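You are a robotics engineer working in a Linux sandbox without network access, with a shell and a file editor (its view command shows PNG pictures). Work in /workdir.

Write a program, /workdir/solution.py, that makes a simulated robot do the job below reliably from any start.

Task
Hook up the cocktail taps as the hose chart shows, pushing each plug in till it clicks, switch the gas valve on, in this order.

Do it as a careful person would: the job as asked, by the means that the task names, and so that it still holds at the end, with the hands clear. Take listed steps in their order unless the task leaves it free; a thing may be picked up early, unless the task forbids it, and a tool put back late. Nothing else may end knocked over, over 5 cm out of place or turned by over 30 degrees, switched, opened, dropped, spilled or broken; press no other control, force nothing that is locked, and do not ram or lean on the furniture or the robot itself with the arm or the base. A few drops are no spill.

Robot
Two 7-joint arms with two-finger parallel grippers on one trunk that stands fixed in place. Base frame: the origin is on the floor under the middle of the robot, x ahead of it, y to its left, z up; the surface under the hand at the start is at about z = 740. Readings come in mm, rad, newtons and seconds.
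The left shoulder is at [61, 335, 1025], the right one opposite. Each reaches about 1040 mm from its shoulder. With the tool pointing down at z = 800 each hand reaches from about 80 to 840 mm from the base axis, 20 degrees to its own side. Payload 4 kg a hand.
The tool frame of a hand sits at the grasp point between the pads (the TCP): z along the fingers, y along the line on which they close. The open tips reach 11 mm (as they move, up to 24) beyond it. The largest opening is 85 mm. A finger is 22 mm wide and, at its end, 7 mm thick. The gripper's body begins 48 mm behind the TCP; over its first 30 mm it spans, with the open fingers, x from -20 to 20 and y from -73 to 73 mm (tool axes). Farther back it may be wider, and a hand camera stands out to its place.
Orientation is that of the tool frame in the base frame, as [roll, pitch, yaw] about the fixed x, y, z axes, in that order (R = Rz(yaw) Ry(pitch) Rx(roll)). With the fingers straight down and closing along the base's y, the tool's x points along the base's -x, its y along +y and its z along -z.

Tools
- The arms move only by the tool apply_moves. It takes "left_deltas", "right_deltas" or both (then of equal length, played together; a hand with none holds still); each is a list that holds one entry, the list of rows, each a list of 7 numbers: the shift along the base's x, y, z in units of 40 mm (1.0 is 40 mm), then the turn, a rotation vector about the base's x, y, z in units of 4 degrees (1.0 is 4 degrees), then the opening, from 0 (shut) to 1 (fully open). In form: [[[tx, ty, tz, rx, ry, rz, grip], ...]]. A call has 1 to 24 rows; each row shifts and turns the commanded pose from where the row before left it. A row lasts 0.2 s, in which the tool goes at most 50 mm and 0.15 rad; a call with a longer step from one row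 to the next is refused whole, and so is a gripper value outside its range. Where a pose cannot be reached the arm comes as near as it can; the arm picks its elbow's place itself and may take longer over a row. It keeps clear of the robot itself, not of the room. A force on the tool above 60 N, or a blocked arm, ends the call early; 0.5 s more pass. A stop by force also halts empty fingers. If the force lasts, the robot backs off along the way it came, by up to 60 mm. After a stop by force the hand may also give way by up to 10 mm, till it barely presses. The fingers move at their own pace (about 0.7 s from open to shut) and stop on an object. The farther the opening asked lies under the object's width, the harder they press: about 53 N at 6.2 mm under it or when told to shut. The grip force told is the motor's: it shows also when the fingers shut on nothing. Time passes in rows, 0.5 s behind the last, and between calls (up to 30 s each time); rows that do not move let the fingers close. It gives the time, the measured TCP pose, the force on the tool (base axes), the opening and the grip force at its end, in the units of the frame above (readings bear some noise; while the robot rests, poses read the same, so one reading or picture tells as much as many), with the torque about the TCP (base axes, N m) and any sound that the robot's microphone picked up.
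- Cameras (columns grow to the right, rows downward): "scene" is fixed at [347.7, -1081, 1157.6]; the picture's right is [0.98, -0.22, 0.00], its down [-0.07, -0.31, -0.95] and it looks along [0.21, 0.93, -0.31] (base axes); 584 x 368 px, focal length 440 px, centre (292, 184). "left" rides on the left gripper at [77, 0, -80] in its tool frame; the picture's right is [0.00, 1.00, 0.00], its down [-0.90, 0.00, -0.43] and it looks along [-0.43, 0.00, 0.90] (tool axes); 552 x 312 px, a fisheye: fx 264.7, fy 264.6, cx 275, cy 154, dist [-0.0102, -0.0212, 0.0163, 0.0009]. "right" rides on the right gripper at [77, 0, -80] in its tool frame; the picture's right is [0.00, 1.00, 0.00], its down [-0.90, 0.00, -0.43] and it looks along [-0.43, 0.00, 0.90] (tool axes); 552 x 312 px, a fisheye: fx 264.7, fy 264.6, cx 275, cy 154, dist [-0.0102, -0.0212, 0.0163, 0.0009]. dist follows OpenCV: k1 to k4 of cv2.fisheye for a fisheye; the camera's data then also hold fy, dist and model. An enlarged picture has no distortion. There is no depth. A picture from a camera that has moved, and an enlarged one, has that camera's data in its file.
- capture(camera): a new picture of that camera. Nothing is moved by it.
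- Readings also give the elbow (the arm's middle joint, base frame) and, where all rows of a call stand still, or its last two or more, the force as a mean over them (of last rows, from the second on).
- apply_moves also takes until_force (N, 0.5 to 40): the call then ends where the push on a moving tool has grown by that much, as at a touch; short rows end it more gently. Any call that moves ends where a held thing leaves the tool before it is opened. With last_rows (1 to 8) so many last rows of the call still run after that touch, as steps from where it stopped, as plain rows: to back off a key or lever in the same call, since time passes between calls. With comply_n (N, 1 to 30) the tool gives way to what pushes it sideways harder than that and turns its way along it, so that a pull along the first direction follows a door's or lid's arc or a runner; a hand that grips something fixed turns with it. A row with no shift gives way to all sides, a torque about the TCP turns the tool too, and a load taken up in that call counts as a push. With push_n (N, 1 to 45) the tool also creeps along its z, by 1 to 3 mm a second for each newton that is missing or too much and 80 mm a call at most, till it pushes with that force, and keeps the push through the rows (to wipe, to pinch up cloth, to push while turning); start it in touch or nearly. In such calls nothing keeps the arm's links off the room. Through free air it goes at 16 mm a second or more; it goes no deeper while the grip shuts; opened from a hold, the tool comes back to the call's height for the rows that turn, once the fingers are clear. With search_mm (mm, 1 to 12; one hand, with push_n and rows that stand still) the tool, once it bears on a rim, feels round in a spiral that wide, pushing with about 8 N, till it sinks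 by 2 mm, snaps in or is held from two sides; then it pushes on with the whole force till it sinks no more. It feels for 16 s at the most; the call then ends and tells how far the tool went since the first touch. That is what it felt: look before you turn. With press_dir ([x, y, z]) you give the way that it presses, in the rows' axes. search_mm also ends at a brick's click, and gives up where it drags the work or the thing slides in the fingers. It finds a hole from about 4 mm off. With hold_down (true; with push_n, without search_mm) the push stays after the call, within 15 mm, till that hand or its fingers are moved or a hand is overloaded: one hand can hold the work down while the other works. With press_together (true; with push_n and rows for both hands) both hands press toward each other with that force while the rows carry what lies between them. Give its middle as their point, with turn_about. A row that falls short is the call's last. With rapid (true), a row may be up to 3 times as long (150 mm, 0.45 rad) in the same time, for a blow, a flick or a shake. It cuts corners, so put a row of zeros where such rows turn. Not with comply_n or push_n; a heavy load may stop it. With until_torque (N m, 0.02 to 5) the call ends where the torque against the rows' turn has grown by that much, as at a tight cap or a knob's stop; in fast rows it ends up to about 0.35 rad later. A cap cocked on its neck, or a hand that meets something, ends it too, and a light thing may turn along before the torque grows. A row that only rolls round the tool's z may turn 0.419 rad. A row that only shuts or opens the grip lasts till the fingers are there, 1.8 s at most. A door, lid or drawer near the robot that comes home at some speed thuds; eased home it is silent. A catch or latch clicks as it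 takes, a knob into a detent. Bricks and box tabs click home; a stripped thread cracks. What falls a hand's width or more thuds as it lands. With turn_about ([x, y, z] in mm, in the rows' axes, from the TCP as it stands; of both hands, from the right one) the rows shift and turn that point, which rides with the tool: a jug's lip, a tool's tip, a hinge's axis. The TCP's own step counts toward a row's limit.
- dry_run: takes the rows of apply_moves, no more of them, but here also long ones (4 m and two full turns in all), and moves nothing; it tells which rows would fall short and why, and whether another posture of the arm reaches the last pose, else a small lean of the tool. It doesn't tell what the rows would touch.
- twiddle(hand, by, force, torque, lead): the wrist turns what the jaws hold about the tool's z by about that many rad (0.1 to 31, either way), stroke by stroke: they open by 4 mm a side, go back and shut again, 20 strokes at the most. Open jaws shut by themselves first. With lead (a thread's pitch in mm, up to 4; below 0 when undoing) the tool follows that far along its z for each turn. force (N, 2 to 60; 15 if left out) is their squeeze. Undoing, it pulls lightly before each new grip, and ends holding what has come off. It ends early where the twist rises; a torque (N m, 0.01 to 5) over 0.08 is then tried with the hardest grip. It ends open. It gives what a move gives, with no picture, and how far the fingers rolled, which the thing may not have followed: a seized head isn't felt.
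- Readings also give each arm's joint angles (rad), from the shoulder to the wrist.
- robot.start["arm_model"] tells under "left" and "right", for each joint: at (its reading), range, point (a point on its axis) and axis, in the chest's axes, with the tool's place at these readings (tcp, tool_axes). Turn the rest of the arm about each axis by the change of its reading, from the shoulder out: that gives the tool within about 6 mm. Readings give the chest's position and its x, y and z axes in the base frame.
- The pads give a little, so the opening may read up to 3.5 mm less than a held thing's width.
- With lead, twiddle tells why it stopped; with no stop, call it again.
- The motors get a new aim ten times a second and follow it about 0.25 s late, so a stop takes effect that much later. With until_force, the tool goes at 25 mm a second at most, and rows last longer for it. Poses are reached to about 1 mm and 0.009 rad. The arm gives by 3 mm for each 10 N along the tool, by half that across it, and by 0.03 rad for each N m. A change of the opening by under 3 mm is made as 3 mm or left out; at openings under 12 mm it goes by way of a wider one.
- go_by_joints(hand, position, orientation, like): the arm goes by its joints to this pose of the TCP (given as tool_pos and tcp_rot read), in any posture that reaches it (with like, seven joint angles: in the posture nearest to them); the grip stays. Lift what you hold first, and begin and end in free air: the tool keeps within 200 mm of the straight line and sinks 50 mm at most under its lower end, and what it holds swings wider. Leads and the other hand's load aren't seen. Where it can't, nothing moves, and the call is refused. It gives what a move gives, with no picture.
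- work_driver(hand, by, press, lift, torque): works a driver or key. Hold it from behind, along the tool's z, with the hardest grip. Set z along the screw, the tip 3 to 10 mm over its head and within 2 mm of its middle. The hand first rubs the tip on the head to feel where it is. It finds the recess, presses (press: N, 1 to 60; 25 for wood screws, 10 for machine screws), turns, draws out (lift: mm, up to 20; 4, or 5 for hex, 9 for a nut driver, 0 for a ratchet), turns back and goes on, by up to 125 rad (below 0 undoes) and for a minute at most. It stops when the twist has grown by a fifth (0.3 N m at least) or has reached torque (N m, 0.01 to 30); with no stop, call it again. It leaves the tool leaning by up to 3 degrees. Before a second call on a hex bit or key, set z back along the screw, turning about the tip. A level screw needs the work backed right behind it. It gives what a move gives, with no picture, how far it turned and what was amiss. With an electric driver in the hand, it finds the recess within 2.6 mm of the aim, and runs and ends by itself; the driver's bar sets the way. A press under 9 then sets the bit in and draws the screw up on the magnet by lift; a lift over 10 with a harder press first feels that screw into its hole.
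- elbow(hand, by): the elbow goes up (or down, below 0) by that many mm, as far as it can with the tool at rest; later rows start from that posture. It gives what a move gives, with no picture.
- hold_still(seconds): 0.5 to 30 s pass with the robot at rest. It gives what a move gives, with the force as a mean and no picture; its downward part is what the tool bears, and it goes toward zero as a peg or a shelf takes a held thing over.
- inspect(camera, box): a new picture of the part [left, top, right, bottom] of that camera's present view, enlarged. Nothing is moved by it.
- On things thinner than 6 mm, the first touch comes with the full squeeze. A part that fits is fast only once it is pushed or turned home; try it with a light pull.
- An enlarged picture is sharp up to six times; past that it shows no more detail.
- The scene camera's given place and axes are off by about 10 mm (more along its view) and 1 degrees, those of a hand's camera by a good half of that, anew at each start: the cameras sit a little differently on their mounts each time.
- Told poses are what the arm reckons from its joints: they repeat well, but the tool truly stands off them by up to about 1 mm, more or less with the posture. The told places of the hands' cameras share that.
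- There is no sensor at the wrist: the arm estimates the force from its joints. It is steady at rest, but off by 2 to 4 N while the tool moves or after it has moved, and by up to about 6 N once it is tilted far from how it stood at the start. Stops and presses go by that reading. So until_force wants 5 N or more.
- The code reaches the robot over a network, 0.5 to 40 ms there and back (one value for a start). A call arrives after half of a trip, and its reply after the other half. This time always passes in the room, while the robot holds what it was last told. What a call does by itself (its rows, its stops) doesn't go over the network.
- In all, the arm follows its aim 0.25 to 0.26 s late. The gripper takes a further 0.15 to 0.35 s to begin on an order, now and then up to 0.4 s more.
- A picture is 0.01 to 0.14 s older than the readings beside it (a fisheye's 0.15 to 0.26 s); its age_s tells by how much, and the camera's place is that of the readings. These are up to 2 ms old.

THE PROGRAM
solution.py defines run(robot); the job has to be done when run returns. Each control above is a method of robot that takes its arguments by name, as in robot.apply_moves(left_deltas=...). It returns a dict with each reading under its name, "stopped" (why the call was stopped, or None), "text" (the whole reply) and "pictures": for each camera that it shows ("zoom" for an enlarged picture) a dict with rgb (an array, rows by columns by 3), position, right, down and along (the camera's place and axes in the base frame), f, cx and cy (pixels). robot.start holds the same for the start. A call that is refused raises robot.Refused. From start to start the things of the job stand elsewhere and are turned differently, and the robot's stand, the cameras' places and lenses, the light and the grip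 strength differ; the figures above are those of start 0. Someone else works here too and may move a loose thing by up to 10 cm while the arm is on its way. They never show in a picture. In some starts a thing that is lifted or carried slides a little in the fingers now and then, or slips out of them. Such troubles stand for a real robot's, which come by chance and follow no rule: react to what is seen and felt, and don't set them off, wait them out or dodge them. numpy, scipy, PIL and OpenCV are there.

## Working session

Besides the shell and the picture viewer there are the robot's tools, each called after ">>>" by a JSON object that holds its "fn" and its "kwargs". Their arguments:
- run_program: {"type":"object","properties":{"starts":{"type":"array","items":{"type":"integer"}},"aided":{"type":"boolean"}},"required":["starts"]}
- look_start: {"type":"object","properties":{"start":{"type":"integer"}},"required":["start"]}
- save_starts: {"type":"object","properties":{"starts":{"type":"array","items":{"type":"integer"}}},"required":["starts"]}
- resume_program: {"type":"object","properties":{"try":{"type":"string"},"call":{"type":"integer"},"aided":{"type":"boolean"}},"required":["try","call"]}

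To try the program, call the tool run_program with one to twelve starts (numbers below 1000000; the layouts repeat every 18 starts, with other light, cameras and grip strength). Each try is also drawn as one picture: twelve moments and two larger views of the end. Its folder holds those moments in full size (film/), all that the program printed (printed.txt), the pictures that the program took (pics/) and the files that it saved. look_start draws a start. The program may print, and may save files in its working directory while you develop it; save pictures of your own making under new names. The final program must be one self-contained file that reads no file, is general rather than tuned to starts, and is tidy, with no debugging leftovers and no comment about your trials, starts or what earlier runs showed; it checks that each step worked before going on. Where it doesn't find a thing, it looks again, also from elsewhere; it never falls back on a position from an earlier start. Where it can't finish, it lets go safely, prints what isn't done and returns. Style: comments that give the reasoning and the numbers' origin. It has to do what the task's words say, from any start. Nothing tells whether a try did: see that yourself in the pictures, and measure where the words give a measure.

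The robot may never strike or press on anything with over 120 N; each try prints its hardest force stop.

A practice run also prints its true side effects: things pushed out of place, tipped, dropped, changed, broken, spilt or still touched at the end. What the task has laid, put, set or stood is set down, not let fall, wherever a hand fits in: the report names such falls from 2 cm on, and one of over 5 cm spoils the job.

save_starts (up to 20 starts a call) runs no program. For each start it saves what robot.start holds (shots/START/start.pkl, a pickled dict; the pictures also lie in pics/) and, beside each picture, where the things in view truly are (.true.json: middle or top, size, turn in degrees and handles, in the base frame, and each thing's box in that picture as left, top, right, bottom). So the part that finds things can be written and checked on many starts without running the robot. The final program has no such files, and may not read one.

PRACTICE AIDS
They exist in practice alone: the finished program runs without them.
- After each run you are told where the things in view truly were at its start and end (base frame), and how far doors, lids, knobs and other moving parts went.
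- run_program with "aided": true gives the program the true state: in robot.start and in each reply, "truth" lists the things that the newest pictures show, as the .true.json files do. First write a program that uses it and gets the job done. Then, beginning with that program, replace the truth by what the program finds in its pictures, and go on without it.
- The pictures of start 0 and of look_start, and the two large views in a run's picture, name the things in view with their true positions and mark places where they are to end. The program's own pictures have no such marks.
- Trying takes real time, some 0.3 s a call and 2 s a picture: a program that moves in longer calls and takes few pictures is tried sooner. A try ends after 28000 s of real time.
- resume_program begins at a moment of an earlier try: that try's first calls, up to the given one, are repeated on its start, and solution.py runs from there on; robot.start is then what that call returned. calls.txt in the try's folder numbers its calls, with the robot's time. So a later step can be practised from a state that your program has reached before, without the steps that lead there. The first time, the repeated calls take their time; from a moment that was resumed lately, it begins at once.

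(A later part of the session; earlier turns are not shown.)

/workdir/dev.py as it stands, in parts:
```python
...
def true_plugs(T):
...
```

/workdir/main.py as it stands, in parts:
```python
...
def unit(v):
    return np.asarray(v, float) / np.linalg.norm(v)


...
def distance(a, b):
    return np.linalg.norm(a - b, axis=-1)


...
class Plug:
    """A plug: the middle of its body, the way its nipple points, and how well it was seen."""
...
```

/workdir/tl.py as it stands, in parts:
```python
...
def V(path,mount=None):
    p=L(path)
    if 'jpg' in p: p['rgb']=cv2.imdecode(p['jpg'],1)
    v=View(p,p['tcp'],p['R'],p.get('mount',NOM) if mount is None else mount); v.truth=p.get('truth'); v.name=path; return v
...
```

```bash
cd /workdir && cat src/e_plugs.py src/f_checks.py; cat dev.py; cat /tmp/sh.py
```

```text
# ---------------------------------------------------------------------------- plugs

@dataclass(eq=False)
class Plug:
    """A plug: the middle of its body, the way its nipple points, and how well it was seen."""
    colour: str
    at: np.ndarray
    axis: np.ndarray
    score: float = 0.0

    @property
    def yaw(self):
        return math.degrees(math.atan2(self.axis[1], self.axis[0]))

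    @property
    def pitch(self):
        return math.degrees(math.asin(self.axis[2]))


def standing_out(logs, colour):
    """The measure in which a plug of this colour exceeds whatever lies round it."""
    return logs[..., 0] - logs[..., 1] if colour == "red" else logs[..., 1]


def firmness(contrast):
    """From 0 to 1 for an edge: a faint one in the sun must count nearly as a strong one."""
    contrast = np.maximum(contrast, 0)
    return contrast / (contrast + 0.12)


def plug_edges(slant):
    """Points on a plug's visible edges, three to an edge, from its profile in close-ups.

    `slant` is the cotangent of the angle between the axis and the line of sight. The
    rows are (along, across, toward the camera, outward along, outward across). Each edge
    comes with its weight and whether the plug's colour lies on its inner side.
    """
    stretch = math.hypot(1, slant)               # lengths along the axis look shorter by this
    far = 1 if slant > 0 else -1                 # the half of a rim that makes the front outline

    def flank(first, last, radius, side):
        return [(a, side * radius, 0, 0, side) for a in np.linspace(first, last, 3)]

    def rim(along, radius, acrosses, half, outward):
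        return [(along, b, half * math.sqrt(radius ** 2 - b ** 2), outward * stretch, 0.5 * b / radius)
                for b in acrosses]

    middle = (-1.8, 0, 1.8)
    edges = [(rim(TIP, 2.0, (-1, 0, 1), far, 1), 1.0, False),
             (rim(15.1, 7.5 if slant > 0 else 3.3, middle, 1, 1), 1.0, False),
             (rim(-BODY_HALF, 5.2, middle, 1, -1), 1.0, False),          # body to ferrule
             (rim(-FERRULE, 3.3, middle, 1, -1), 1.0, False)]               # ferrule to hose
    for side in (-1, 1):
        edges += [(flank(a, a + 6.5, PLUG_RADIUS, side), 1.0, True) for a in (-12.0, -2.5, 7.0)]
        edges += [(rim(15.3, 7.6, side * np.array([4.8, 5.6, 6.4]), far, 1), 1.5, True),
                  (rim(-14.5, 7.6, side * np.array([5.9, 6.4, 6.9]), -far, -1), 1.0, True),
                  (flank(min(18 + 8 * max(slant, 0), 27), 28.5, 3.3, side), 0.7, False),
                  (flank(-21, -23.5, 4.5, side), 0.3, False)]
    rows, weights, coloured = zip(*edges)
    return np.array(rows, float), np.array(weights), np.array(coloured)


def fit_plug(view, guess, spread):
    """Lay the plug's edges on those of the picture, starting from a guess.

    `spread` tells how far off the guess may be: along, across and up in mm, then yaw and
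    pitch in degrees; 0 keeps a value. The score is about 0.75 for a clear plug.
    """
    spread = np.array(spread, float)
    left = heading(guess.yaw + 90)
    frame = np.array([guess.axis, left, np.cross(guess.axis, left)])
    line = guess.at - view.position
    rows, weights, coloured = plug_edges(line @ guess.axis / np.linalg.norm(np.cross(line, guess.axis)))
    pixel = np.linalg.norm(line) / view.focal[0]
    logs = log_colour(view.rgb)

    def place(changes):
        axes = guess.axis + np.tan(np.radians(changes[:, 3:])) @ frame[1:]
        return guess.at + changes[:, :3] @ frame, axes / np.linalg.norm(axes, axis=1, keepdims=True)

    def scores(changes, image, width):
        middles, axes = place(changes)
        sides = np.cross(axes, middles - view.position)
        sides /= np.linalg.norm(sides, axis=1, keepdims=True)
        outward = np.pad(rows[..., 3:], ((0, 0), (0, 0), (0, 1)))
        own = np.stack([rows[..., :3] + way * width * outward for way in (-1, 1)]).reshape(-1, 3)
        points = middles[:, None] + own @ np.stack([axes, sides, np.cross(axes, sides)], 1)
        inner, outer = view.sample(points, image).reshape(len(changes), 2, -1, 3, 3).swapaxes(0, 1)
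        step = inner - outer
        each = np.where(coloured[:, None], firmness(standing_out(step, guess.colour)),
                        firmness(np.abs(step).max(-1))).mean(-1)
        # A geometric mean, so that a few strong edges can't make up for missing ones.
        return np.exp(np.log(each + 0.15) @ weights / weights.sum()) - 0.15

    free = spread > 0
    moves = np.zeros((3 ** free.sum(), 5))
    moves[:, free] = list(itertools.product((0, -1, 1), repeat=free.sum()))
    moves *= [1, 1, 1, 2.5, 5]
    if free[2]:                                  # the picture changes least along the line of sight
        moves[:, :3] = moves[:, :3] @ np.array([[1, 0, 0], [0, 1, 0], 4 * frame @ unit(line)])
    change = np.zeros(5)
    for width in np.maximum((2.0, 1.2, 0.7, 0.5), 1.3 * pixel):      # from blunt to sharp
        image = cv2.GaussianBlur(logs, (0, 0), 0.45 * width / pixel)
        for size in (0.6 * width, 0.25 * width):
            for _ in range(12):
                tried = change + moves * size
                found = scores(tried, image, width)
                best = (found - 0.01 * ((tried[:, free] / spread[free]) ** 2).sum(1)).argmax()
                change, score = tried[best], found[best]
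                if best == 0:
                    break
    middles, axes = place(change[None])
    return Plug(guess.colour, middles[0], axes[0], score)


def trail(view, plug):
    """From 0 to 1: how clearly a hose leads away from the plug's ferrule."""
    clearness = []
    for turn in range(-40, 41, 10):
        way, side = heading(plug.yaw + 180 + turn), heading(plug.yaw + 90 + turn)
        places = grid(plug.at - FERRULE * plug.axis + 13.5 * way, side, way, 7, 10.5, 3.5)
        values = standing_out(log_colour(view.sample(places)), plug.colour)
        ridge = values[:, 2] - values[:, [0, 4]].mean(1)
        clearness.append(np.exp(np.log(firmness(ridge - 0.08) + 0.1).mean()) - 0.1)
    return max(clearness)


def fit_lying(view, guess):
    """Fit a plug on the table. Its two ends look much alike, so it is taken to point
    against the guess only on clear evidence. Two hoses that cross have a plug's outline
    too, so the score is marked down if the body is patchy or duller than its hose."""
    fits = [fit_plug(view, Plug(guess.colour, guess.at, way * guess.axis), (4, 3, 0, 8, 0))
            for way in (1, -1)]
    forward, backward = (fit.score + 0.3 * trail(view, fit) for fit in fits)
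    plug = fits[1] if backward > forward + 0.14 else fits[0]
    plug.score = max(fit.score for fit in fits)
    side = unit(np.cross(plug.axis, plug.at - view.position))
    body = log_colour(view.sample(grid(plug.at, plug.axis, side, 10, 5, 2.5)))
    around = log_colour(view.sample(grid(plug.at, plug.axis, side, 40, 24, 4.0)))
    if (np.median(standing_out(body, "red")) > 0.45) != (plug.colour == "red"):
        plug.score = 0.0
    body, around = standing_out(body, plug.colour), standing_out(around, plug.colour)
    patchy = np.median(np.ptp(body, axis=0)) - 0.25
    dull = np.percentile(around, 90) - np.median(body)
    plug.score -= 0.15 * max(patchy, 0) + 0.3 * max(dull, 0)
    return plug


class TopView:
    """A view cast on the plane of the lying plugs' axes, one pixel to the millimetre."""

    def __init__(self, view, middle, half_length, half_depth, station):
        self.view = view
        self.axes = np.array([-station.left, -station.inward])
        self.places = grid([middle[0], middle[1], TABLE + PLUG_RADIUS], *self.axes,
                           half_length, half_depth, 1.0)
        self.seen = view.shows(self.places, 8) & station.on_counter(self.places, -10)
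        self.logs = cv2.GaussianBlur(log_colour(view.sample(self.places)), (0, 0), 0.9)
        self.clutter = self._clutter()

    def _cells(self, points):
        uv = np.rint((np.asarray(points) - self.places[0, 0]) @ self.axes.T).astype(int)
        inside = np.clip(uv, 0, np.array(self.seen.shape[::-1]) - 1)
        return (inside[..., 1], inside[..., 0]), (inside == uv).all(-1)

    def covers(self, points):
        cells, inside = self._cells(points)
        return inside & self.seen[cells]

    def taken(self, points):
        """Whether a hose or plug is seen at these places."""
        return self.covers(points) & self.clutter[self._cells(points)[0]]

    def _clutter(self):
        # Hoses are both narrow and lighter than most of what lies round them; a patch of
        # sun is only the latter, a strip of table between two shadows only the former.
        light = self.logs[..., 0].copy()
        narrow = cv2.morphologyEx(light, cv2.MORPH_TOPHAT, disc(15))
        lighter = light - cv2.medianBlur((light * 44 + 0.5).astype(np.uint8), 61) / 44
        peak = cv2.dilate(narrow, disc(7))
        burnt_out = light > log_colour(245)
        white = (narrow > np.maximum(0.14, 0.5 * peak)) & ((lighter > 0.14) | burnt_out)
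        white |= burnt_out & (narrow > 0.06)
        red = standing_out(self.logs, "red")
        mask = (white | (red - np.median(red) > 0.45)).astype(np.uint8)
        return cv2.morphologyEx(mask, cv2.MORPH_OPEN, disc(3)) > 0

    def plugs(self, colour, most, behind):
        """Plugs of this colour, the best seen first: oblongs of a body's size are sought
        in all places and directions, and the `most` best are then fitted. They are
        expected to point away from the place `behind`."""
        rim, (height, width) = 24, self.seen.shape
        padded = np.pad(standing_out(self.logs, colour), rim, mode="edge")

        def read(yaw, along, across):
            u, v = np.rint(self.axes @ (along * heading(yaw) + across * heading(yaw + 90))).astype(int)
            return padded[rim + v:rim + v + height:2, rim + u:rim + u + width:2]

        yaws, oblong = np.arange(0.0, 180.0, 7.5), []
        for yaw in yaws:
            total = 0
            for i, j in itertools.product((-1, 1), repeat=2):
                flank = sum(read(yaw, a * i, 5.5 * j) - read(yaw, a * i, 10.5 * j) for a in (3, 11)) / 2
                corner = read(yaw, 11 * i, 5.5 * j) - read(yaw, 21 * i, 6.5 * j)
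                total = total + np.log(firmness(flank) + 0.1) + np.log(firmness(corner) + 0.1)
            oblong.append(np.exp(total / 8) - 0.1)
        best, yaw_at = np.max(oblong, 0) * self.seen[::2, ::2], yaws[np.argmax(oblong, 0)]
        places, found = self.places[::2, ::2], []
        for _ in range(most):
            at = np.unravel_index(best.argmax(), best.shape)
            if best[at] < 0.2:
                break
            best[np.linalg.norm(places - places[at], axis=-1) < 13] = 0
            axis = heading(yaw_at[at])
            axis *= math.copysign(1, axis @ (places[at] - behind))
            found.append(fit_lying(self.view, Plug(colour, places[at], axis)))
        return distinct(found)


def distinct(plugs):
    """Of plugs that lie in one another's place, keep the best seen."""
    kept = []
    for plug in sorted(plugs, key=lambda plug: -plug.score):
        if all(abs((plug.at - k.at) @ k.axis) > 28 or np.linalg.norm(np.cross(plug.at - k.at, k.axis)) > 11
               for k in kept):
            kept.append(plug)
    return kept


def seated_plug(view, station, port, colour):
    """The plug seen in this socket, or None. The nipple is hidden, so it scores less."""
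    starts = [Plug(colour, station.socket(port) - (BODY_HALF + out) * station.inward, station.inward)
              for out in (0, 5, 10)]
    plug = max((fit_plug(view, start, (5, 1.5, 0, 2, 0)) for start in starts), key=lambda fit: fit.score)
    return plug if plug.score > 0.3 else None


# ---------------------------------------------------------------------------- the valve

def find_handle(view, station):
    """The yellow handle's middle and its turn from OFF (along the row), or None."""
    step = 0.5
    places = grid(station.place(*HANDLE_PLACE), station.left, station.inward, 48, 48, step)
    logs = cv2.GaussianBlur(log_colour(view.sample(places)), (0, 0), 1.5)
    yellow = logs[..., 1] - logs[..., 2]
    mask = (yellow > np.median(yellow) + 0.3).astype(np.uint8)
    mask = cv2.morphologyEx(mask, cv2.MORPH_OPEN, disc(8 / step))        # drops the copper pipe
    labels = cv2.connectedComponents(mask)[1]
    label = labels[len(labels) // 2, len(labels) // 2]
    if label == 0:
        return None
    points = places[labels == label]
    spreads, ways = np.linalg.eigh(np.cov(points[:, :2].T))
    length = math.sqrt(12 * spreads[1])                                  # of an even bar
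    if not 0.8 < length / (2 * HANDLE_HALF[0]) < 1.4:
        return None
    turned = math.degrees(math.atan2(ways[1, 1], ways[0, 1])) - station.yaw - 90
    return points.mean(0), (turned + 45) % 180 - 45


import re, pickle, time, sys, numpy as np, cv2, traceback
import main
from main import *
def true_plugs(T):
    out=[]; hoses=[t for t in T if 'hose' in t['name']]
    for t in T:
        if 'plug' not in t['name']: continue
        c=np.array(t['centre']); best=(1e9,None,None)
        for k,h in enumerate(hoses):
            if h['name'][0]!=t['name'][0]: continue
            for e in h['corners'][:2]:
                d=abs(np.linalg.norm(c-e)-25.5)
                if d<best[0]: best=(d,np.array(e),tuple(h['centre']))
        if best[0]>3: yaw=None
        else:
            d=c-best[1]; yaw=np.degrees(np.arctan2(d[1],d[0]))
            e=(t['yaw']+90-yaw+90)%180-90
            if abs(e)<4: yaw+=e
        out.append(dict(colour=t['name'].split()[0],c=c,yaw=yaw,hose=best[2]))
    return out
S={'n':0,'calls':0,'job':None,'depth':0}
LOG=None
def log(*a):
    j=S['job']; t=j.rig.reading['time_s'] if j else 0
    print(f"{t:5.0f} c{S['calls']}"+' '*S['depth'],*a,file=LOG,flush=True)
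def fmt(x):
    st=S['job'].station if S['job'] else None
    if isinstance(x,Plug):
        if x.at is None: return f"<{x.colour[0]} ?>"
        o,s=st.out(x.at),st.side(x.at); return f"<{x.colour[0]} {o:.0f},{s:.0f} y{x.yaw:.0f} s{x.score:.2f}>"
    if isinstance(x,Grip): return f"[{x.hand} a{x.along} o{x.opening} {'firm' if x.firm else 'tow'} r{x.pose.roll:.0f} c{x.cost:.0f}]"
    if isinstance(x,TopView): return 'top'
    if isinstance(x,np.ndarray):
        if x.shape==(3,) and st is not None and x[2]>500: return '(%.1f,%.1f,%.1f)'%(st.out(x),st.side(x),x[2]-740)
        return str(x.round(1))
    if isinstance(x,(list,tuple)): return '('+' '.join(fmt(y) for y in x)+')'
    if callable(x): return ''
    if isinstance(x,float): return f'{x:.1f}'
    return str(x)
def hook(robot,save=True):
    """Log what the program does and save every view it takes."""
    global LOG; LOG=open('log.txt','w')
    for name in ('capture','inspect','apply_moves','go_by_joints','hold_still','elbow','dry_run'):
        def wrapf(f,name):
            def g(**k):
                S['calls']+=1
                try: r=f(**k)
                except robot.Refused as e: log('REFUSED',name,str(e)[:150]); raise
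                if 'truth' in r: S['truth']=r['truth']
                extra=[l for l in r['text'].split('\n') if l and not l.startswith(('left_','right_','chest','time_s','stops so far')) and 'joints allow' not in l and name not in('capture','inspect')]
                extra=[re.sub(r'; the commanded pose.*|\(the readings are.*?\)','',l).replace('the force on the tool changed by as much as was asked','TOUCH').replace('stopped in row ','r')[:170] for l in extra]
                if extra: log('!',*extra,*[f"{h} F{r[h+'_ft_force']} g{r[h+'_finger_gap']}" for h in HANDS if h+'_deltas' in k])
                if any('reach' in l or 'block' in l or 'short' in l for l in extra): log('  joints',*[np.round(r[h+'_joint angles'],1) for h in HANDS],*[fmt(np.array(r[h+'_tool_pos'])) for h in HANDS])
                return r
            return g
        setattr(robot,name,wrapf(getattr(robot,name),name))
    for name in ('capture','zoom'):
        def wrapv(f):
            def g(self,hand,*a,**k):
                v=f(self,hand,*a,**k); S['n']+=1
                fr=sys._getframe(1); tag=fr.f_code.co_name
                if tag=='look_down':
                    while tag in('look_down','<listcomp>'): fr=fr.f_back; tag=fr.f_code.co_name
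                p=dict(v.picture); p.update(tcp=v.tcp,R=v.tool_axes,mount=self.mount[hand],truth=S.get('truth'),hand=hand,gap=self.gap(hand),time=self.reading['time_s'],station=(S['job'].station.origin,S['job'].station.yaw) if S['job'].station else None)
                ok,buf=cv2.imencode('.jpg',p.pop('rgb'),[1,97]); p['jpg']=buf
                if save: pickle.dump(p,open(f"v{S['n']:03d}_{tag.replace('_','')}_{hand}.pkl",'wb'))
                return v
            return g
        setattr(Rig,name,wrapv(getattr(Rig,name)))
    def trace(cls,name,before=True,after=None):
        f=getattr(cls,name,None)
        if f is None: return
        def g(self,*a,**k):
            if isinstance(self,Job): S['job']=self
            if before: log(name,*map(fmt,a)); S['depth']+=1
            try: r=f(self,*a,**k)
            finally:
                if before: S['depth']-=1
            if after: log(name,'->',after(self,a,r))
            return r
        setattr(cls,name,g)
    res=lambda s,a,r: fmt(r)
    trace(Job,'find_units',False,lambda s,a,r:s.station); trace(Job,'read_links',False,lambda s,a,r:s.links)
    trace(Job,'calibrate',False,lambda s,a,r:f"{s.station.origin.round(1)} {s.station.yaw:.2f} {[s.rig.mount[h][0].round(1) for h in HANDS]}")
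    trace(Job,'survey',False,lambda s,a,r:f"v{S['n']} "+' '.join(map(fmt,s.bench.loose)))
    trace(Job,'choose',False,res); trace(Job,'poise'); trace(Job,'rake'); trace(Job,'hook_up'); trace(Job,'finish')
    trace(Job,'clear_way',False,res)
    trace(Job,'look_closely',False,lambda s,a,r:f"v{S['n']} {fmt(r)} {fmt(a[1])}")
    trace(Job,'descend',False,lambda s,a,r:f"{r:.1f} {fmt(s.rig.at(a[0]))}")
    trace(Job,'close_on',False,lambda s,a,r:f"{fmt(a[0])} {r} gap {s.rig.gap(a[0].hand)}")
    trace(Job,'put_down',False,lambda s,a,r:fmt(a[0].plug))
    trace(Job,'draw',False,lambda s,a,r:f"{fmt(a[1:])} {fmt(s.held_plug(a[0]))} g{s.rig.gap('left')}")
    trace(Job,'watch_tail',False,lambda s,a,r:f"v{S['n']} {fmt(r[0])}")
    trace(Job,'one_hose',False,res)
    trace(Job,'bring',False,lambda s,a,r:f"{a[0].hand} {fmt(a[1:])} {r} "+' '.join(f"{h[0]}F{s.rig.force(h)}" for h in HANDS))
    trace(Job,'insert',False,lambda s,a,r:f"{a[1]} {r}")
    trace(Job,'sight_held',False,lambda s,a,r:f"v{S['n']} mid {a[0].middle.round(1)} tilt {np.degrees(np.arctan2(a[0].axis[2],-a[0].axis[0])):.1f} gap {s.rig.gap(a[0].hand)} sock {(r-a[1]).round(1)}")
    trace(Job,'push_home',False,lambda s,a,r:f"{r} {fmt(s.held_plug(s.held[a[0]]).at)}")
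    for n in ('look_at_port','look_at_valve','turn_valve','check'): trace(Job,n,False,lambda s,a,r:f"v{S['n']} {fmt(a)} {fmt(r)}")
    sh=Rig.shift
    def shift(self,hand,by,**k):
        r=sh(self,hand,by,**k); j=S['job']
        if sys._getframe(1).f_code.co_name=='one_hose' and 'until_force' in k: log('span %.1f'%distance(*[j.held_plug(g).at for g in j.held.values()]),self.force('right'))
        return r
    Rig.shift=shift
    g=Job.calibrate
    def calib(self):
        g(self)
        pickle.dump(dict(station=self.station,mount=self.rig.mount,links=self.links,lens=self.rig.lens,shoulder=self.rig.shoulder,start={k:v for k,v in robot.start.items() if k in('arm_model','pictures')}),open('state.pkl','wb'))
    Job.calibrate=calib
def run(robot):
    hook(robot); t=time.time()
    try: main.run(robot)
    except Exception: traceback.print_exc(file=LOG); traceback.print_exc(limit=-2)
    j=S['job']; print('seated',sorted(j.bench.seated) if j.bench else None,'real',round(time.time()-t)); LOG.close()
from tl import *
import sys,re
ims=[]
for spec in sys.argv[1:]:
    run,n=spec.split(':'); f=glob.glob(f'runs/{run}/v{int(n):03d}_*')[0]; v=V(f); im=v.rgb
    if 'sightheld' in f:
        P=[p for p in true_plugs(v.truth) if distance(p['c'],v.tcp)<40]
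        for p in P:
            c=(p['c']-v.tcp)@v.tool_axes
            e=min((np.array(e) for t in v.truth if 'hose' in t['name'] for e in t['corners'][:2]),key=lambda e:distance(e,p['c']))
            a=unit(p['c']-e); print(spec,'true mid',((p['c']-2.5*a-v.tcp)@v.tool_axes).round(1),'pitch %.1f'%np.degrees(np.arcsin(a[2])),'tip',(p['c']+28.5*a).round(1))
    ims.append(cv2.resize(im,None,fx=390/im.shape[1],fy=390/im.shape[1],interpolation=cv2.INTER_AREA))
tile(ims,3)
```

```bash
cd /workdir && cp /tmp/sh.py ./sh.py && ./py sh.py 012_start0:47 012_start0:48 012_start0:49 012_start16:105 012_start16:106 012_start16:107 012_start2:91 012_start2:97 012_start2:98; grep -h -E "v(47|48|49) " runs/012_start0/log.txt; grep -h -E "v(105|106|107) " runs/012_start16/log.txt;  grep -h -E "v(91|97|98) " runs/012_start2/log.txt
```

```text
012_start0:47 true mid [-4.3 -0.4  9.4] pitch 15.6 tip [603.4   1.4 812.7]
012_start0:48 true mid [-4.5 -0.7 10.1] pitch 15.6 tip [603.5   0.2 811.6]
012_start0:49 true mid [-4.2 -0.8  9.7] pitch 15.6 tip [603.5   0.1 812.7]
012_start16:105 true mid [-3.6  0.2 10.8] pitch 13.1 tip [ 554.8 -190.6  809.5]
012_start16:106 true mid [-4.3 -0.2  9.1] pitch 16.0 tip [ 554.4 -190.3  811.9]
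012_start16:107 true mid [-4.1 -0.3  9.2] pitch 16.2 tip [ 554.3 -191.2  811.9]
012_start2:91 true mid [-3.1  0.6 18.7] pitch 7.3 tip [703.8  45.1 798.6]
012_start2:97 true mid [-3.   0.8 16.3] pitch 0.0 tip [704.1  45.1 797. ]
012_start2:98 true mid [-4.2 -1.8 17.3] pitch 14.2 tip [700.4 236.2 804. ]
  390 c182  sight_held -> v47 mid [-1.9  0.  18.4] tilt 8.0 gap 14.9 sock [0. 0. 0.]
  414 c188  sight_held -> v48 mid [-1.9  0.  18.4] tilt 8.0 gap 14.9 sock [0. 0. 0.]
  437 c194  sight_held -> v49 mid [-1.9  0.  18.4] tilt 8.0 gap 14.9 sock [0. 0. 0.]
  495 c286  sight_held -> v105 mid [-2.8  0.  18. ] tilt 7.6 gap 15.7 sock [0. 0. 0.]
  518 c292  sight_held -> v106 mid [-2.8  0.  18. ] tilt 7.6 gap 14.5 sock [0. 0. 0.]
  542 c298  sight_held -> v107 mid [-2.8  0.  18. ] tilt 7.6 gap 14.5 sock [0. 0. 0.]
  729 c364  sight_held -> v91 mid [-3.1  0.9 18.6] tilt 3.4 gap 14.9 sock [-0.  -0.2  0.2]
  803 c401  sight_held -> v97 mid [-4.1  0.9 18. ] tilt 16.0 gap 15.7 sock [0.  0.  0.2]
  825 c411  sight_held -> v98 mid [-3.8  0.  18.4] tilt -1.7 gap 14.9 sock [0.  0.5 0.5]
```

View /workdir/v/a.png

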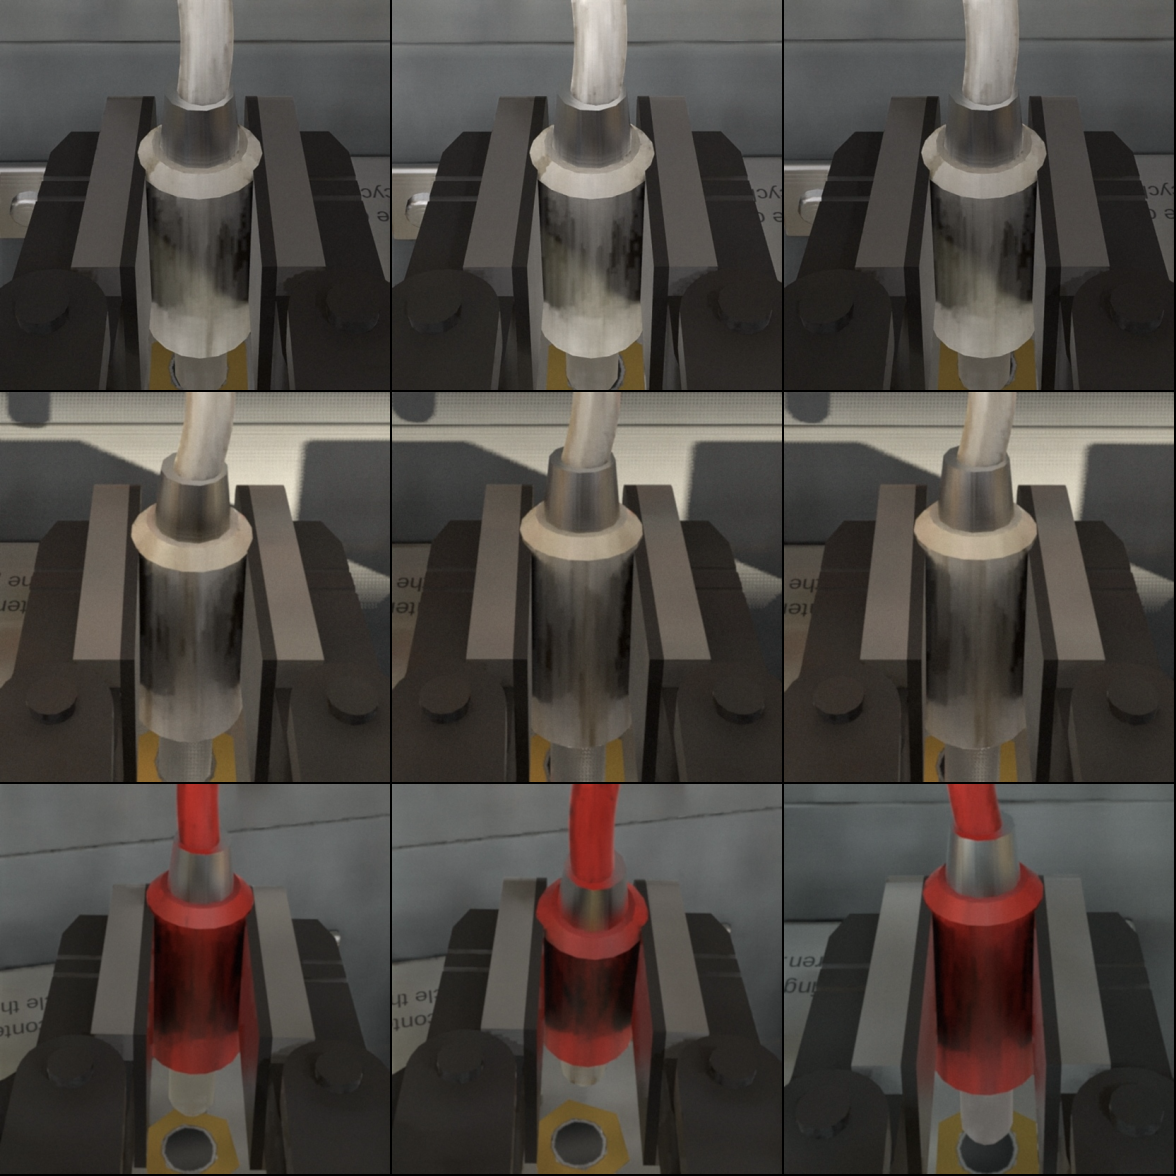

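```bash
cd /workdir && grep -n -B7 -A3 "push_home -> False" runs/012_start0/log.txt | sed -n 1,22p | cut -c1-230; echo ......; grep -n -B6 -A2 "push_home -> False" runs/012_start2/log.txt | cut -c1-230 | head -30; echo .....;  grep -n -B8 -A3 "insert -> 7" runs/012_start14/log.txt | cut -c1-260 | head -30; grep -h calibrate runs/012_start{0,2,14,16}/log.txt | cut -c1-100
```

```text
54-  222 c106  ! heard: snap r7 (right hand): TOUCH right F[-1.9, -0.6, 1.1] g15.1
55-  224 c106  push_home -> True (15.1,-649.7,54.4)
56-  227 c108  insert -> 8 True
57-  235 c110  bring -> left (7 -42.0 191.0) True lF[ 1.1 -1.   0.5] rF[0.1 2.1 0.8]
58-  236 c112  sight_held -> v30 mid [-5.8  0.  18.8] tilt 7.9 gap 15.1 sock [-0.  -0.5  0.2]
59-  238 c114  ! r8 (left hand): TOUCH left F[1.6, -1.5, 0.3] g14.9
60-  240 c115  ! r8 (left hand): TOUCH left F[0.8, -1.5, -0.8] g14.9
61:  245 c116  push_home -> False (18.3,-541.0,53.9)
62-  249 c118  insert -> 7 False
63-  274 c123  put_down -> <w 90,-214 y80 s0.70>
64-  279 c128  survey -> v34 <r 110,-486 y-84 s0.83> <r 168,57 y96 s0.80> <r 229,14 y95 s0.80> <r 123,-520 y-71 s0.80> <w 89,-215 y72 s0.84> <w 34,-561 y-78 s0.82> <w 142,-24 y104 s0.80>
--
93-  378 c176  ! heard: snap r7 (right hand): TOUCH right F[-3.2, 1.1, 1.4] g14.9
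94-  380 c176  push_home -> True (16.0,-479.9,55.8)
95-  382 c178  insert -> 6 True
96-  389 c180  bring -> left (3 0.0 123.0) True lF[ 0.8  1.7 -1.2] rF[-0.9  1.1 -1.1]
97-  390 c182  sight_held -> v47 mid [-1.9  0.  18.4] tilt 8.0 gap 14.9 sock [0. 0. 0.]
98-  392 c184  ! r4 (left hand): TOUCH left F[-1.3, 1.1, 0.0] g14.9
99-  394 c185  ! the left tool went since the first touch: [0.0, -3.5, 5.1] left F[-8.1, 3.6, 0.3] g14.9
100:  411 c185  push_home -> False (30.5,-203.6,59.9)
101-  414 c188  sight_held -> v48 mid [-1.9  0.  18.4] tilt 8.0 gap 14.9 sock [0. 0. 0.]
102-  415 c190  ! r5 (left hand): TOUCH left F[-1.3, 1.8, 0.5] g14.9
......
190-  720 c360  ! r10 (left hand): TOUCH left F[1.5, -4.4, -0.4] g14.9
191-  722 c360  span 554.9 [2.2 2.4 0.7]
192-  723 c361  one_hose -> True
193-  728 c362  bring -> right (2 12.0 65) True lF[ 2.3 -1.7  1.6] rF[ 1.9 -0.4  0.5]
194-  729 c364  sight_held -> v91 mid [-3.1  0.9 18.6] tilt 3.4 gap 14.9 sock [-0.  -0.2  0.2]
195-  731 c366  ! r12 (right hand): TOUCH right F[0.7, 0.2, 1.0] g14.9
196:  741 c368  push_home -> False (20.2,-141.1,55.4)
197-  744 c370  insert -> 2 False
198-  753 c374  put_down -> <r 130,-173 y-70 s0.78>
.....
84-  298 c148  insert -> 8 True
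85-  306 c150  bring -> left (7 -33.0 191.0) True lF[-2.2  1.9  0. ] rF[-1.4  0.7 -0.3]
86-  307 c152  sight_held -> v35 mid [-1.9  0.  18. ] tilt 7.8 gap 15.1 sock [ 0.  -0.2 -0.2]
87-  309 c154  ! r9 (left hand): TOUCH left F[-3.6, 1.1, -0.9] g15.1
88-  311 c155  ! r8 (left hand): TOUCH left F[-2.6, 1.6, -2.2] g15.1
89-  313 c156  ! heard: snap left F[-39.5, 12.0, 6.6] g14.8
90-  317 c156  push_home -> True (14.5,-540.9,52.8)
91-  317 c157  ! r1 (left hand): the force on the tool passed its limit at 60 N  left F[-5.5, 0.9, 2.4] g28.4
92:  319 c158  insert -> 7 True
93-  319 c158 hook_up (3 6 white)
94-  324 c163  survey -> v39 <r 219,-914 y-136 s0.85> <r 184,-16 y96 s0.82> <r 67,-554 y-75 s0.79> <r 5,-795 y-101 s0.77> <w 155,64 y98 s0.81> <w 50,-474 y-79 s0.81>
95-  324 c163  choose -> <w 155,64 y98 s0.81>
   45 c23 calibrate -> [619.9 190.  795. ] -0.06 [array([ 70.1,   0.9, -74.3]), array([ 83. ,   3. ,
   44 c23 calibrate -> [719.2 190.1 795. ] -0.02 [array([ 78.7,   1.6, -78.8]), array([ 79.3,  -2.6,
   44 c23 calibrate -> [569.6 191.1 795. ] 0.01 [array([ 81. ,   0. , -85.1]), array([ 80.5,   0.3, 
   44 c23 calibrate -> [569.7 290.1 794.9] -0.01 [array([ 70.5,  -1.2, -78.7]), array([ 80. ,  -4.1,
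```

```bash
cd /workdir && cat tl.py lg.py ed.py; ls runs | tail -30; ls runs/*/ | grep -c sightheld; for r in runs/01[012]*; do echo $r $(ls $r | grep -c -i "sight"); done
```

```text
import pickle, json, glob, time
from main import *
from dev import true_plugs
np.set_printoptions(suppress=True,linewidth=170)
def L(p): return pickle.load(open(p,'rb'))
def R_of(e): return Rotation.from_euler('xyz',e).as_matrix()
NOM=(np.array([77.,0,-80]),np.array([[0,1,0],[-0.9028,0,-0.43],[-0.43,0,0.9028]]).T)
def V(path,mount=None):
    p=L(path)
    if 'jpg' in p: p['rgb']=cv2.imdecode(p['jpg'],1)
    v=View(p,p['tcp'],p['R'],p.get('mount',NOM) if mount is None else mount); v.truth=p.get('truth'); v.name=path; return v
def startviews(i):
    s=L(f'shots/{i}/start.pkl')
    return [View(s['pictures'][h],np.array(s[h+'_tool_pos']),R_of(s[h+'_tcp_rot']),NOM) for h in('left','right')]
def starttruth(i):
    th={}
    for c in ['scene','left','right']:
        for t in json.load(open(f'shots/{i}/pics/000_{c}.true.json'))['things']: th[(t['name'],tuple(t['centre']))]=t
    return list(th.values())
def truestation(T):
    v=[t for t in T if t['name']=='gas valve'][0]['pivot']; return Station(np.array([v[0]-35.5,v[1],795.]),0.)
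def tile(ims,n,path='v/a.png'):
    h=max(i.shape[0] for i in ims); w=max(i.shape[1] for i in ims)
    ims=[np.dstack([i]*3) if i.ndim==2 else i for i in ims]
    ims=[np.pad(np.clip(i,0,255).astype(np.uint8),((0,h-i.shape[0]+2),(0,w-i.shape[1]+2),(0,0))) for i in ims]
    while len(ims)%n: ims.append(ims[0]*0)
    cv2.imwrite(path,np.vstack([np.hstack(ims[k:k+n]) for k in range(0,len(ims),n)])[...,::-1])
def calibrated(run):
    import os
    c=f'{run}/cal.pkl'
    if os.path.exists(c): return L(c)
    T=L(f'{run}/truth0.pkl'); ts=truestation(T)
    vs=[(f.split('_')[-1][:-4],V(f)) for f in sorted(glob.glob(f'{run}/v*calib*'))]
    told={h:v.picture['mount'] for h,v in vs}; m={}
    st,m0,_=calibrate(vs,ts,told)
    for h in told:
        S=[(v,*s) for hh,v in vs if hh==h for s in sight_sockets(v.remounted(m0[h]),st,5)]
        def un(p): return (told[h][0]+p[:3],Rotation.from_rotvec(p[3:],degrees=True).as_matrix()@told[h][1])
        def res(p): return np.r_[np.ravel([np.cross(ts.socket(k)-v.remounted(un(p)).position,v.remounted(un(p)).ray(px)) for v,k,px in S])/.7,p/([6]*3+[.6]*3)]
        m[h]=un(least_squares(res,np.zeros(6),loss='cauchy').x)
    pickle.dump((T,ts,m),open(c,'wb')); return T,ts,m
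def hand_of(f): return f.split('_')[-1][:-4]
def overlay(v,p,crop=None):
    im=v.rgb.copy(); line=p.at-v.position
    rows,_,_=plug_edges(line@p.axis/np.linalg.norm(np.cross(line,p.axis))); side=unit(np.cross(p.axis,line))
    r=rows.reshape(-1,5)
    for u in v.pixel(p.at+r[:,:3]@np.array([p.axis,side,np.cross(p.axis,side)])): cv2.circle(im,tuple(np.rint(u).astype(int)),1,(0,255,0),-1)
    return im
import sys,re
f=sys.argv[1]; a=float(sys.argv[2]) if len(sys.argv)>2 else 0; b=float(sys.argv[3]) if len(sys.argv)>3 else 1e9
full=len(sys.argv)>4
prev=None; out=[]
for l in open(f if f.endswith('txt') else f'runs/{f}/log.txt'):
    l=l.rstrip(); m=re.match(r'\s*(\d+) c(\d+)',l)
    if m and not a<=int(m[1])<=b: continue
    if not full:
        if re.search(r'clear_way -> False|one_hose -> True|insert -> \d True|descend -> [01]\.|choose -> <|heard: snap|push_home -> True|find_units|read_links|look_at_port',l): continue
        if re.search(r'look_closely -> v\d+ top',l): continue
        if re.search(r'bring -> .* True',l): continue
        if re.search(r'sight_held',l):
            m2=re.search(r'mid \[ *(\S+) +(\S+) +(\S+) *\] tilt (\S+)',l)
            if abs(float(m2[4])-8)<3 and abs(float(m2[2]))<1: continue
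        if re.search(r'! r\d+ \(\w+ hand\): TOUCH',l): continue
        if re.search(r' span 5[5-8]',l): continue
    l=re.sub(r' s0\.[78]\d>','>',l).replace(' -> ',' ').replace('look_closely','lc').replace('a-2.0 o28.0 ','').replace('right','R').replace('left','L').replace(' s0.00','').replace('close_on','cl').replace('watch_tail','wt').replace(' y90>','>').replace(' y-90>','>').replace('True gap','T')
    l=re.sub(r' +',' ',l).strip()
    if not full: l=re.sub(r'^(\d+) c\d+',r'\1',l); l=re.sub(r'(draw) \([^)]*\)',r'\1',l)
    key=re.sub(r'^\d+ (c\d+ )?\w+ v\d+','',l)
    if key!=prev: out.append(l[:230])
    prev=key
print('\n'.join(out) if full else re.sub(r' \| (\d+ (hook_up|survey))',r'\n\1',' | '.join(out)))
def sub(path,a,b):
    path='/workdir/src/'+path if '/' not in path else path
    s=open(path).read(); assert s.count(a)==1,(path,a[:60],s.count(a)); open(path,'w').write(s.replace(a,b))
def between(path,a,b,new):
    path='/workdir/src/'+path; s=open(path).read(); i=s.index(a); j=s.index(b,i); open(path,'w').write(s[:i]+new+s[j:])
003_start2
003_start3
003_start4
003_start5
003_start6
003_start7
003_start8
004_start0
004_start3
005_start3
006_start3
007_start2
008_start0
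008_start10
008_start12
008_start16
008_start3
008_start4
008_start5
008_start9
009_start3
010_start0
010_start3
010_start5
010_start9
011_start9
012_start0
012_start14
012_start16
012_start2
83
runs/010_start0 12
runs/010_start3 2
runs/010_start5 6
runs/010_start9 19
runs/011_start9 0
runs/012_start0 14
runs/012_start14 8
runs/012_start16 11
runs/012_start2 11
```

```bash
cd /workdir && cat src/b_view.py && cat > heldset.py <<'EOF'
from tl import *
def heldset():
    out=[]
    for f in sorted(glob.glob('runs/01*/v*sightheld*')):
        v=V(f)
        if not v.truth: continue
        P=[p for p in true_plugs(v.truth) if distance(p['c'],v.tcp)<40]
        if not P: continue
        p=P[0]
        e=min((np.array(e) for t in v.truth if 'hose' in t['name'] for e in t['corners'][:2]),key=lambda e:distance(e,p['c']))
        if abs(distance(e,p['c'])-25.5)>2: continue
        a=unit(p['c']-e)
        out.append((f,v,Plug(p['colour'],p['c']-2.5*a,a)))
    return out
if __name__=='__main__':
    for f,v,p in heldset():
        m=(p.at-v.tcp)@v.tool_axes; a=p.axis@v.tool_axes
        print(f[5:24],p.colour[0],m.round(1),'tilt %.1f yaw %.1f'%(np.degrees(np.arctan2(a[2],-a[0])),np.degrees(np.arcsin(a[1]))),v.picture['gap'],v.rgb.shape[:2],round(v.focal[0]))
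EOF
./py heldset.py | awk '{printf "%s%s", $0, (NR%2?"  |  ":"\n")}' | sed 's/  */ /g'
```

```text
# ---------------------------------------------------------------------------- pictures

class View:
    """A hand camera's picture, with the tool's pose and the camera's mount on the tool.

    The camera's place is worked out from the tool's, so that a better mount can be
    put in later and so that what is seen is told in the same terms as the moves.
    """

    def __init__(self, picture, tcp, tool_axes, mount, hand=None):
        self.picture, self.hand = picture, hand
        self.rgb = np.ascontiguousarray(picture["rgb"])
        self.tcp, self.tool_axes = tcp, tool_axes
        self.position = tcp + tool_axes @ mount[0]
        self.axes = tool_axes @ mount[1]            # columns: right, down, along
        self.focal = np.array([picture["f"], picture.get("fy", picture["f"])])
        self.centre = np.array([picture["cx"], picture["cy"]])
        self.dist = picture["dist"] if picture.get("model") == "fisheye" else None

    def remounted(self, mount):
        return View(self.picture, self.tcp, self.tool_axes, mount, self.hand)

    def _bend(self, angle):
        return 1 + angle ** 2 * np.polyval(self.dist[::-1], angle ** 2)

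    def pixel(self, points):
        q = (np.asarray(points, float) - self.position) @ self.axes
        if self.dist is None:
            scale = 1 / np.maximum(q[..., 2], 1e-3)
        else:
            radius = np.hypot(q[..., 0], q[..., 1]) + 1e-9
            angle = np.minimum(np.arctan2(radius, q[..., 2]), 1.5)
            scale = angle * self._bend(angle) / radius
        return self.centre + self.focal * q[..., :2] * scale[..., None]

    def ray(self, pixels):
        q = (np.asarray(pixels, float) - self.centre) / self.focal
        radius = np.hypot(q[..., 0], q[..., 1]) + 1e-9
        angle = np.arctan(radius) if self.dist is None else radius
        if self.dist is not None:
            for _ in range(6):
                angle = radius / self._bend(angle)
        across = q * (np.sin(angle) / radius)[..., None]
        return np.concatenate([across, np.cos(angle)[..., None]], -1) @ self.axes.T

    def shows(self, points, margin=2):
        uv = self.pixel(points)
        height, width = self.rgb.shape[:2]
        inside = ((uv >= margin) & (uv <= [width - 1 - margin, height - 1 - margin])).all(-1)
        if self.dist is not None:                   # the fisheye's corners are black
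            inside &= np.linalg.norm(uv - self.centre, axis=-1) < 272 - margin
        return inside

    def sample(self, points, image=None):
        """The picture's colours, or those of a filtered copy, at a 2-d array of places."""
        uv = self.pixel(points).astype(np.float32)
        image = self.rgb.astype(np.float32) if image is None else image
        return cv2.remap(image, uv[..., 0], uv[..., 1], cv2.INTER_LINEAR,
                         borderMode=cv2.BORDER_REPLICATE)


def grid(middle, across, down, half_across, half_down, step):
    """Places on a plane, as the pixels of a picture of it would lie."""
    u = np.arange(-round(half_across / step), round(half_across / step) + 1) * step
    v = np.arange(-round(half_down / step), round(half_down / step) + 1) * step
    return (np.asarray(middle, float) + u[None, :, None] * np.asarray(across, float)
            + v[:, None, None] * np.asarray(down, float))


def log_colour(rgb):
    """In logarithms, light and colour cast are offsets; the 12 tames the grain in the dark."""
    return np.log(np.asarray(rgb, np.float32) + 12)


def chroma(logs):
    return np.stack([logs[..., 0] - logs[..., 1], logs[..., 2] - logs[..., 1]], -1)


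def disc(diameter):
    size = max(1, int(round(diameter))) | 1
    return cv2.getStructuringElement(cv2.MORPH_ELLIPSE, (size, size))


# Which way each label's colour lies from grey, as (log red/green, log blue/green).
LABEL_HUES = np.array([unit(h) for h in ((1.0, 0.0), (0.2, -1.0), (-0.9, -0.4), (-0.8, 0.6))])


def hue_strength(tint, hue):
    """How far a tint goes toward a hue, less what it strays from it."""
    return tint @ hue - np.abs(tint @ [-hue[1], hue[0]])


010_start3/v028_sig w [-7.7 -0.2 19.1] tilt 8.0 yaw -2.1 15.9 (552, 552) 1324 | 010_start5/v040_sig r [ 1.8 -0. 17.8] tilt 8.1 yaw -0.3 14.7 (552, 552) 1046
010_start9/v033_sig r [-2.9 -0.1 17. ] tilt 12.2 yaw 0.2 14.8 (552, 552) 1202 | 010_start9/v034_sig r [-2.7 0.1 17.2] tilt 10.7 yaw -0.1 14.8 (552, 552) 1244
```

```bash
cd /workdir && cat > /tmp/t1.py <<'EOF'
from tl import *
for f in sorted(glob.glob('runs/012_start0/v*sightheld*'))[:14]:
    v=V(f)
    if not v.truth: print(f,'none'); continue
    P=[p for p in true_plugs(v.truth) if distance(p['c'],v.tcp)<40]
    if not P: print(f,'noP'); continue
    p=P[0]
    e=min((np.array(e) for t in v.truth if 'hose' in t['name'] for e in t['corners'][:2]),key=lambda e:distance(e,p['c']))
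    print(f[-22:],len(P),distance(e,p['c']).round(1),((p['c']-v.tcp)@v.tool_axes).round(1),((e-v.tcp)@v.tool_axes).round(1))
print([t for t in v.truth if 'plug' in t['name'] and distance(np.array(t['centre']),v.tcp)<40])
print([t for t in v.truth if 'hose' in t['name']][0])
EOF
./py /tmp/t1.py
```

```text
18_sightheld_right.pkl 1 88.8 [-5.5  0.4 18.5] [83.3  2.2 18.2]
019_sightheld_left.pkl 1 127.6 [-5.8 -0.1 18.8] [ 72.2 -86.9  70.4]
29_sightheld_right.pkl 1 83.0 [-6.8 -0.2 18.1] [ 58.8 -50.4  26. ]
030_sightheld_left.pkl 1 45.1 [-8.7  0.8 19.5] [-7.2 31.6 52.4]
36_sightheld_right.pkl 1 47.1 [-5.3 -0.2 18.3] [-0.8  0.8 65.1]
46_sightheld_right.pkl 1 84.0 [-5.8 -0.5 18.7] [68.5 14.3 55.1]
047_sightheld_left.pkl 1 189.5 [-6.6  0.5  9. ] [167.7 -68.6  36.3]
048_sightheld_left.pkl 1 190.1 [-6.8  0.2  9.8] [168.6 -68.1  36.3]
049_sightheld_left.pkl 1 189.7 [-6.5  0.1  9.4] [168.9 -67.2  36.3]
057_sightheld_left.pkl 1 191.0 [-5.5  0.6 18. ] [170.4 -71.4  36.9]
67_sightheld_right.pkl 1 81.8 [-0.9 -0.1 18.3] [80.8  3.3 18.2]
068_sightheld_left.pkl 1 154.7 [-5.4  0.  17.5] [139.3  47.5  44.6]
79_sightheld_right.pkl 1 88.4 [-5.7 -0.3 18.3] [82.6  3.4 21.4]
080_sightheld_left.pkl 1 195.5 [-4.8  0.  18.8] [ 152.9 -114.6   34. ]
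[{'name': 'red plug', 'centre': [578.0, 220.0, 795.0], 'size': [16.0, 16.0, 55.0], 'yaw': -90.0, 'tilt': 90, 'foot_top_z': [786.0, 804.0]}]
{'name': 'red hose', 'centre': [454.0, 142.0, 767.0], 'corners': [[376.0, 212.0, 749.0], [429.0, 78.0, 753.0], [581.0, 50.0, 795.0], [553.0, 220.0, 795.0]], 'top_z': 796.0}
```

```bash
cd /workdir && cat > heldset.py <<'EOF'
from tl import *
def heldset(pat='runs/01*/v*sightheld*'):
    out=[]
    for f in sorted(glob.glob(pat)):
        v=V(f)
        if not v.truth: continue
        P=[t for t in v.truth if 'plug' in t['name'] and distance(np.array(t['centre']),v.tcp)<40]
        if not P: continue
        t=P[0]; c=np.array(t['centre']); pitch=np.radians(90-t['tilt'])
        a=np.array([np.cos(pitch),0,np.sin(pitch)])
        out.append((f,v,Plug(t['name'].split()[0],c-2.5*a,a),t))
    return out
if __name__=='__main__':
    for f,v,p,t in heldset():
        m=(p.at-v.tcp)@v.tool_axes; ht=np.degrees(np.arcsin(v.tool_axes[0,2]))
        if abs(t['tilt']-90)>1 or abs(m[2]-18.3)>1.5 or abs(m[0]+2.5)>2.5 or abs(m[1])>1: print(f[5:24],p.colour[0],m.round(1),'ht %.0f'%ht,t['tilt'],t['yaw'],t['foot_top_z'],v.picture['gap'])
    print(len(heldset()))
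EOF
./py heldset.py | sed 's/  */ /g'
```

```text
010_start0/v019_sig w [-1.9 -0.2 17. ] ht 8 82 72.0 [781.0, 809.0] 14.9
010_start0/v063_sig w [-2.6 -0.3 17.6] ht 8 86 -160.0 [784.0, 805.0] 16.1
010_start0/v084_sig r [ 0.8 0.3 17.4] ht 8 91 -119.0 [786.0, 802.0] 16.1
010_start0/v091_sig r [-2.6 0.1 18.2] ht 6 92 -86.0 [786.0, 808.0] 14.9
010_start0/v092_sig r [-2.2 0. 17.6] ht 3 92 -86.0 [785.0, 808.0] 14.9
010_start3/v028_sig w [-7.7 -0.3 19.1] ht 8 90 90.0 [786.0, 803.0] 15.9
010_start5/v040_sig r [ 1.8 -0. 17.9] ht 8 89 -87.0 [783.0, 805.0] 14.7
010_start5/v066_sig w [ 0.1 0.2 18. ] ht 7 96 -104.0 [781.0, 808.0] 14.7
010_start5/v082_sig w [-6.7 0.5 18.1] ht 8 90 -88.0 [785.0, 804.0] 15.7
010_start9/v033_sig r [-2.9 -0.1 17.4] ht 8 84 -76.0 [782.0, 808.0] 14.8
010_start9/v073_sig w [-0.2 0.8 17.3] ht 6 96 23.0 [786.0, 808.0] 16.0
010_start9/v095_sig w [-3.2 -0.2 17.5] ht 8 83 145.0 [783.0, 807.0] 15.7
010_start9/v096_sig w [-3.6 0.7 16.7] ht 13 89 95.0 [785.0, 803.0] 15.7
010_start9/v121_sig r [-2.2 -0.2 18.1] ht 8 85 -68.0 [783.0, 806.0] 15.7
010_start9/v176_sig r [-0.5 0.1 17.3] ht 6 96 100.0 [782.0, 810.0] 15.1
010_start9/v188_sig r [-2.3 -0.2 17.4] ht 8 85 85.0 [781.0, 809.0] 16.0
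010_start9/v225_sig w [ 0.8 0.1 17.8] ht 8 90 -101.0 [786.0, 802.0] 16.0
012_start0/v030_sig w [-6.2 0.8 19.2] ht 8 90 -91.0 [782.0, 805.0] 15.1
012_start0/v036_sig w [-2.9 -0.3 17.9] ht 8 92 -86.0 [784.0, 806.0] 14.9
012_start0/v047_sig w [-4.2 0.5 8.5] ht 8 93 82.0 [793.0, 816.0] 14.9
012_start0/v048_sig w [-4.3 0.2 9.3] ht 8 93 81.0 [793.0, 816.0] 14.9
012_start0/v049_sig w [-4. 0.1 8.9] ht 8 93 82.0 [794.0, 817.0] 14.9
012_start0/v067_sig r [ 1.5 -0.1 18. ] ht 8 90 89.0 [787.0, 804.0] 16.1
012_start16/v105_si w [-3.6 0.1 10. ] ht 8 97 133.0 [791.0, 816.0] 15.7
012_start16/v106_si w [-4.4 -0.3 7.8] ht 8 103 119.0 [787.0, 820.0] 14.5
012_start16/v107_si w [-4.3 -0.4 8. ] ht 8 103 119.0 [787.0, 820.0] 14.5
012_start16/v113_si w [-6.8 -0.5 18.9] ht 8 90 -93.0 [788.0, 805.0] 15.9
012_start16/v114_si w [-5.8 -0.6 19.1] ht 8 91 -83.0 [786.0, 804.0] 15.7
012_start16/v125_si r [-2.5 -0.4 17.7] ht 8 93 -84.0 [784.0, 807.0] 14.8
012_start2/v091_sig r [-3.1 0.3 18.2] ht 8 94 84.0 [782.0, 808.0] 14.9
012_start2/v097_sig r [-3. 0.3 16.6] ht 8 80 101.0 [781.0, 812.0] 15.7
012_start2/v098_sig r [-3.8 -0.4 16.2] ht 8 98 108.0 [782.0, 811.0] 14.9
83
```

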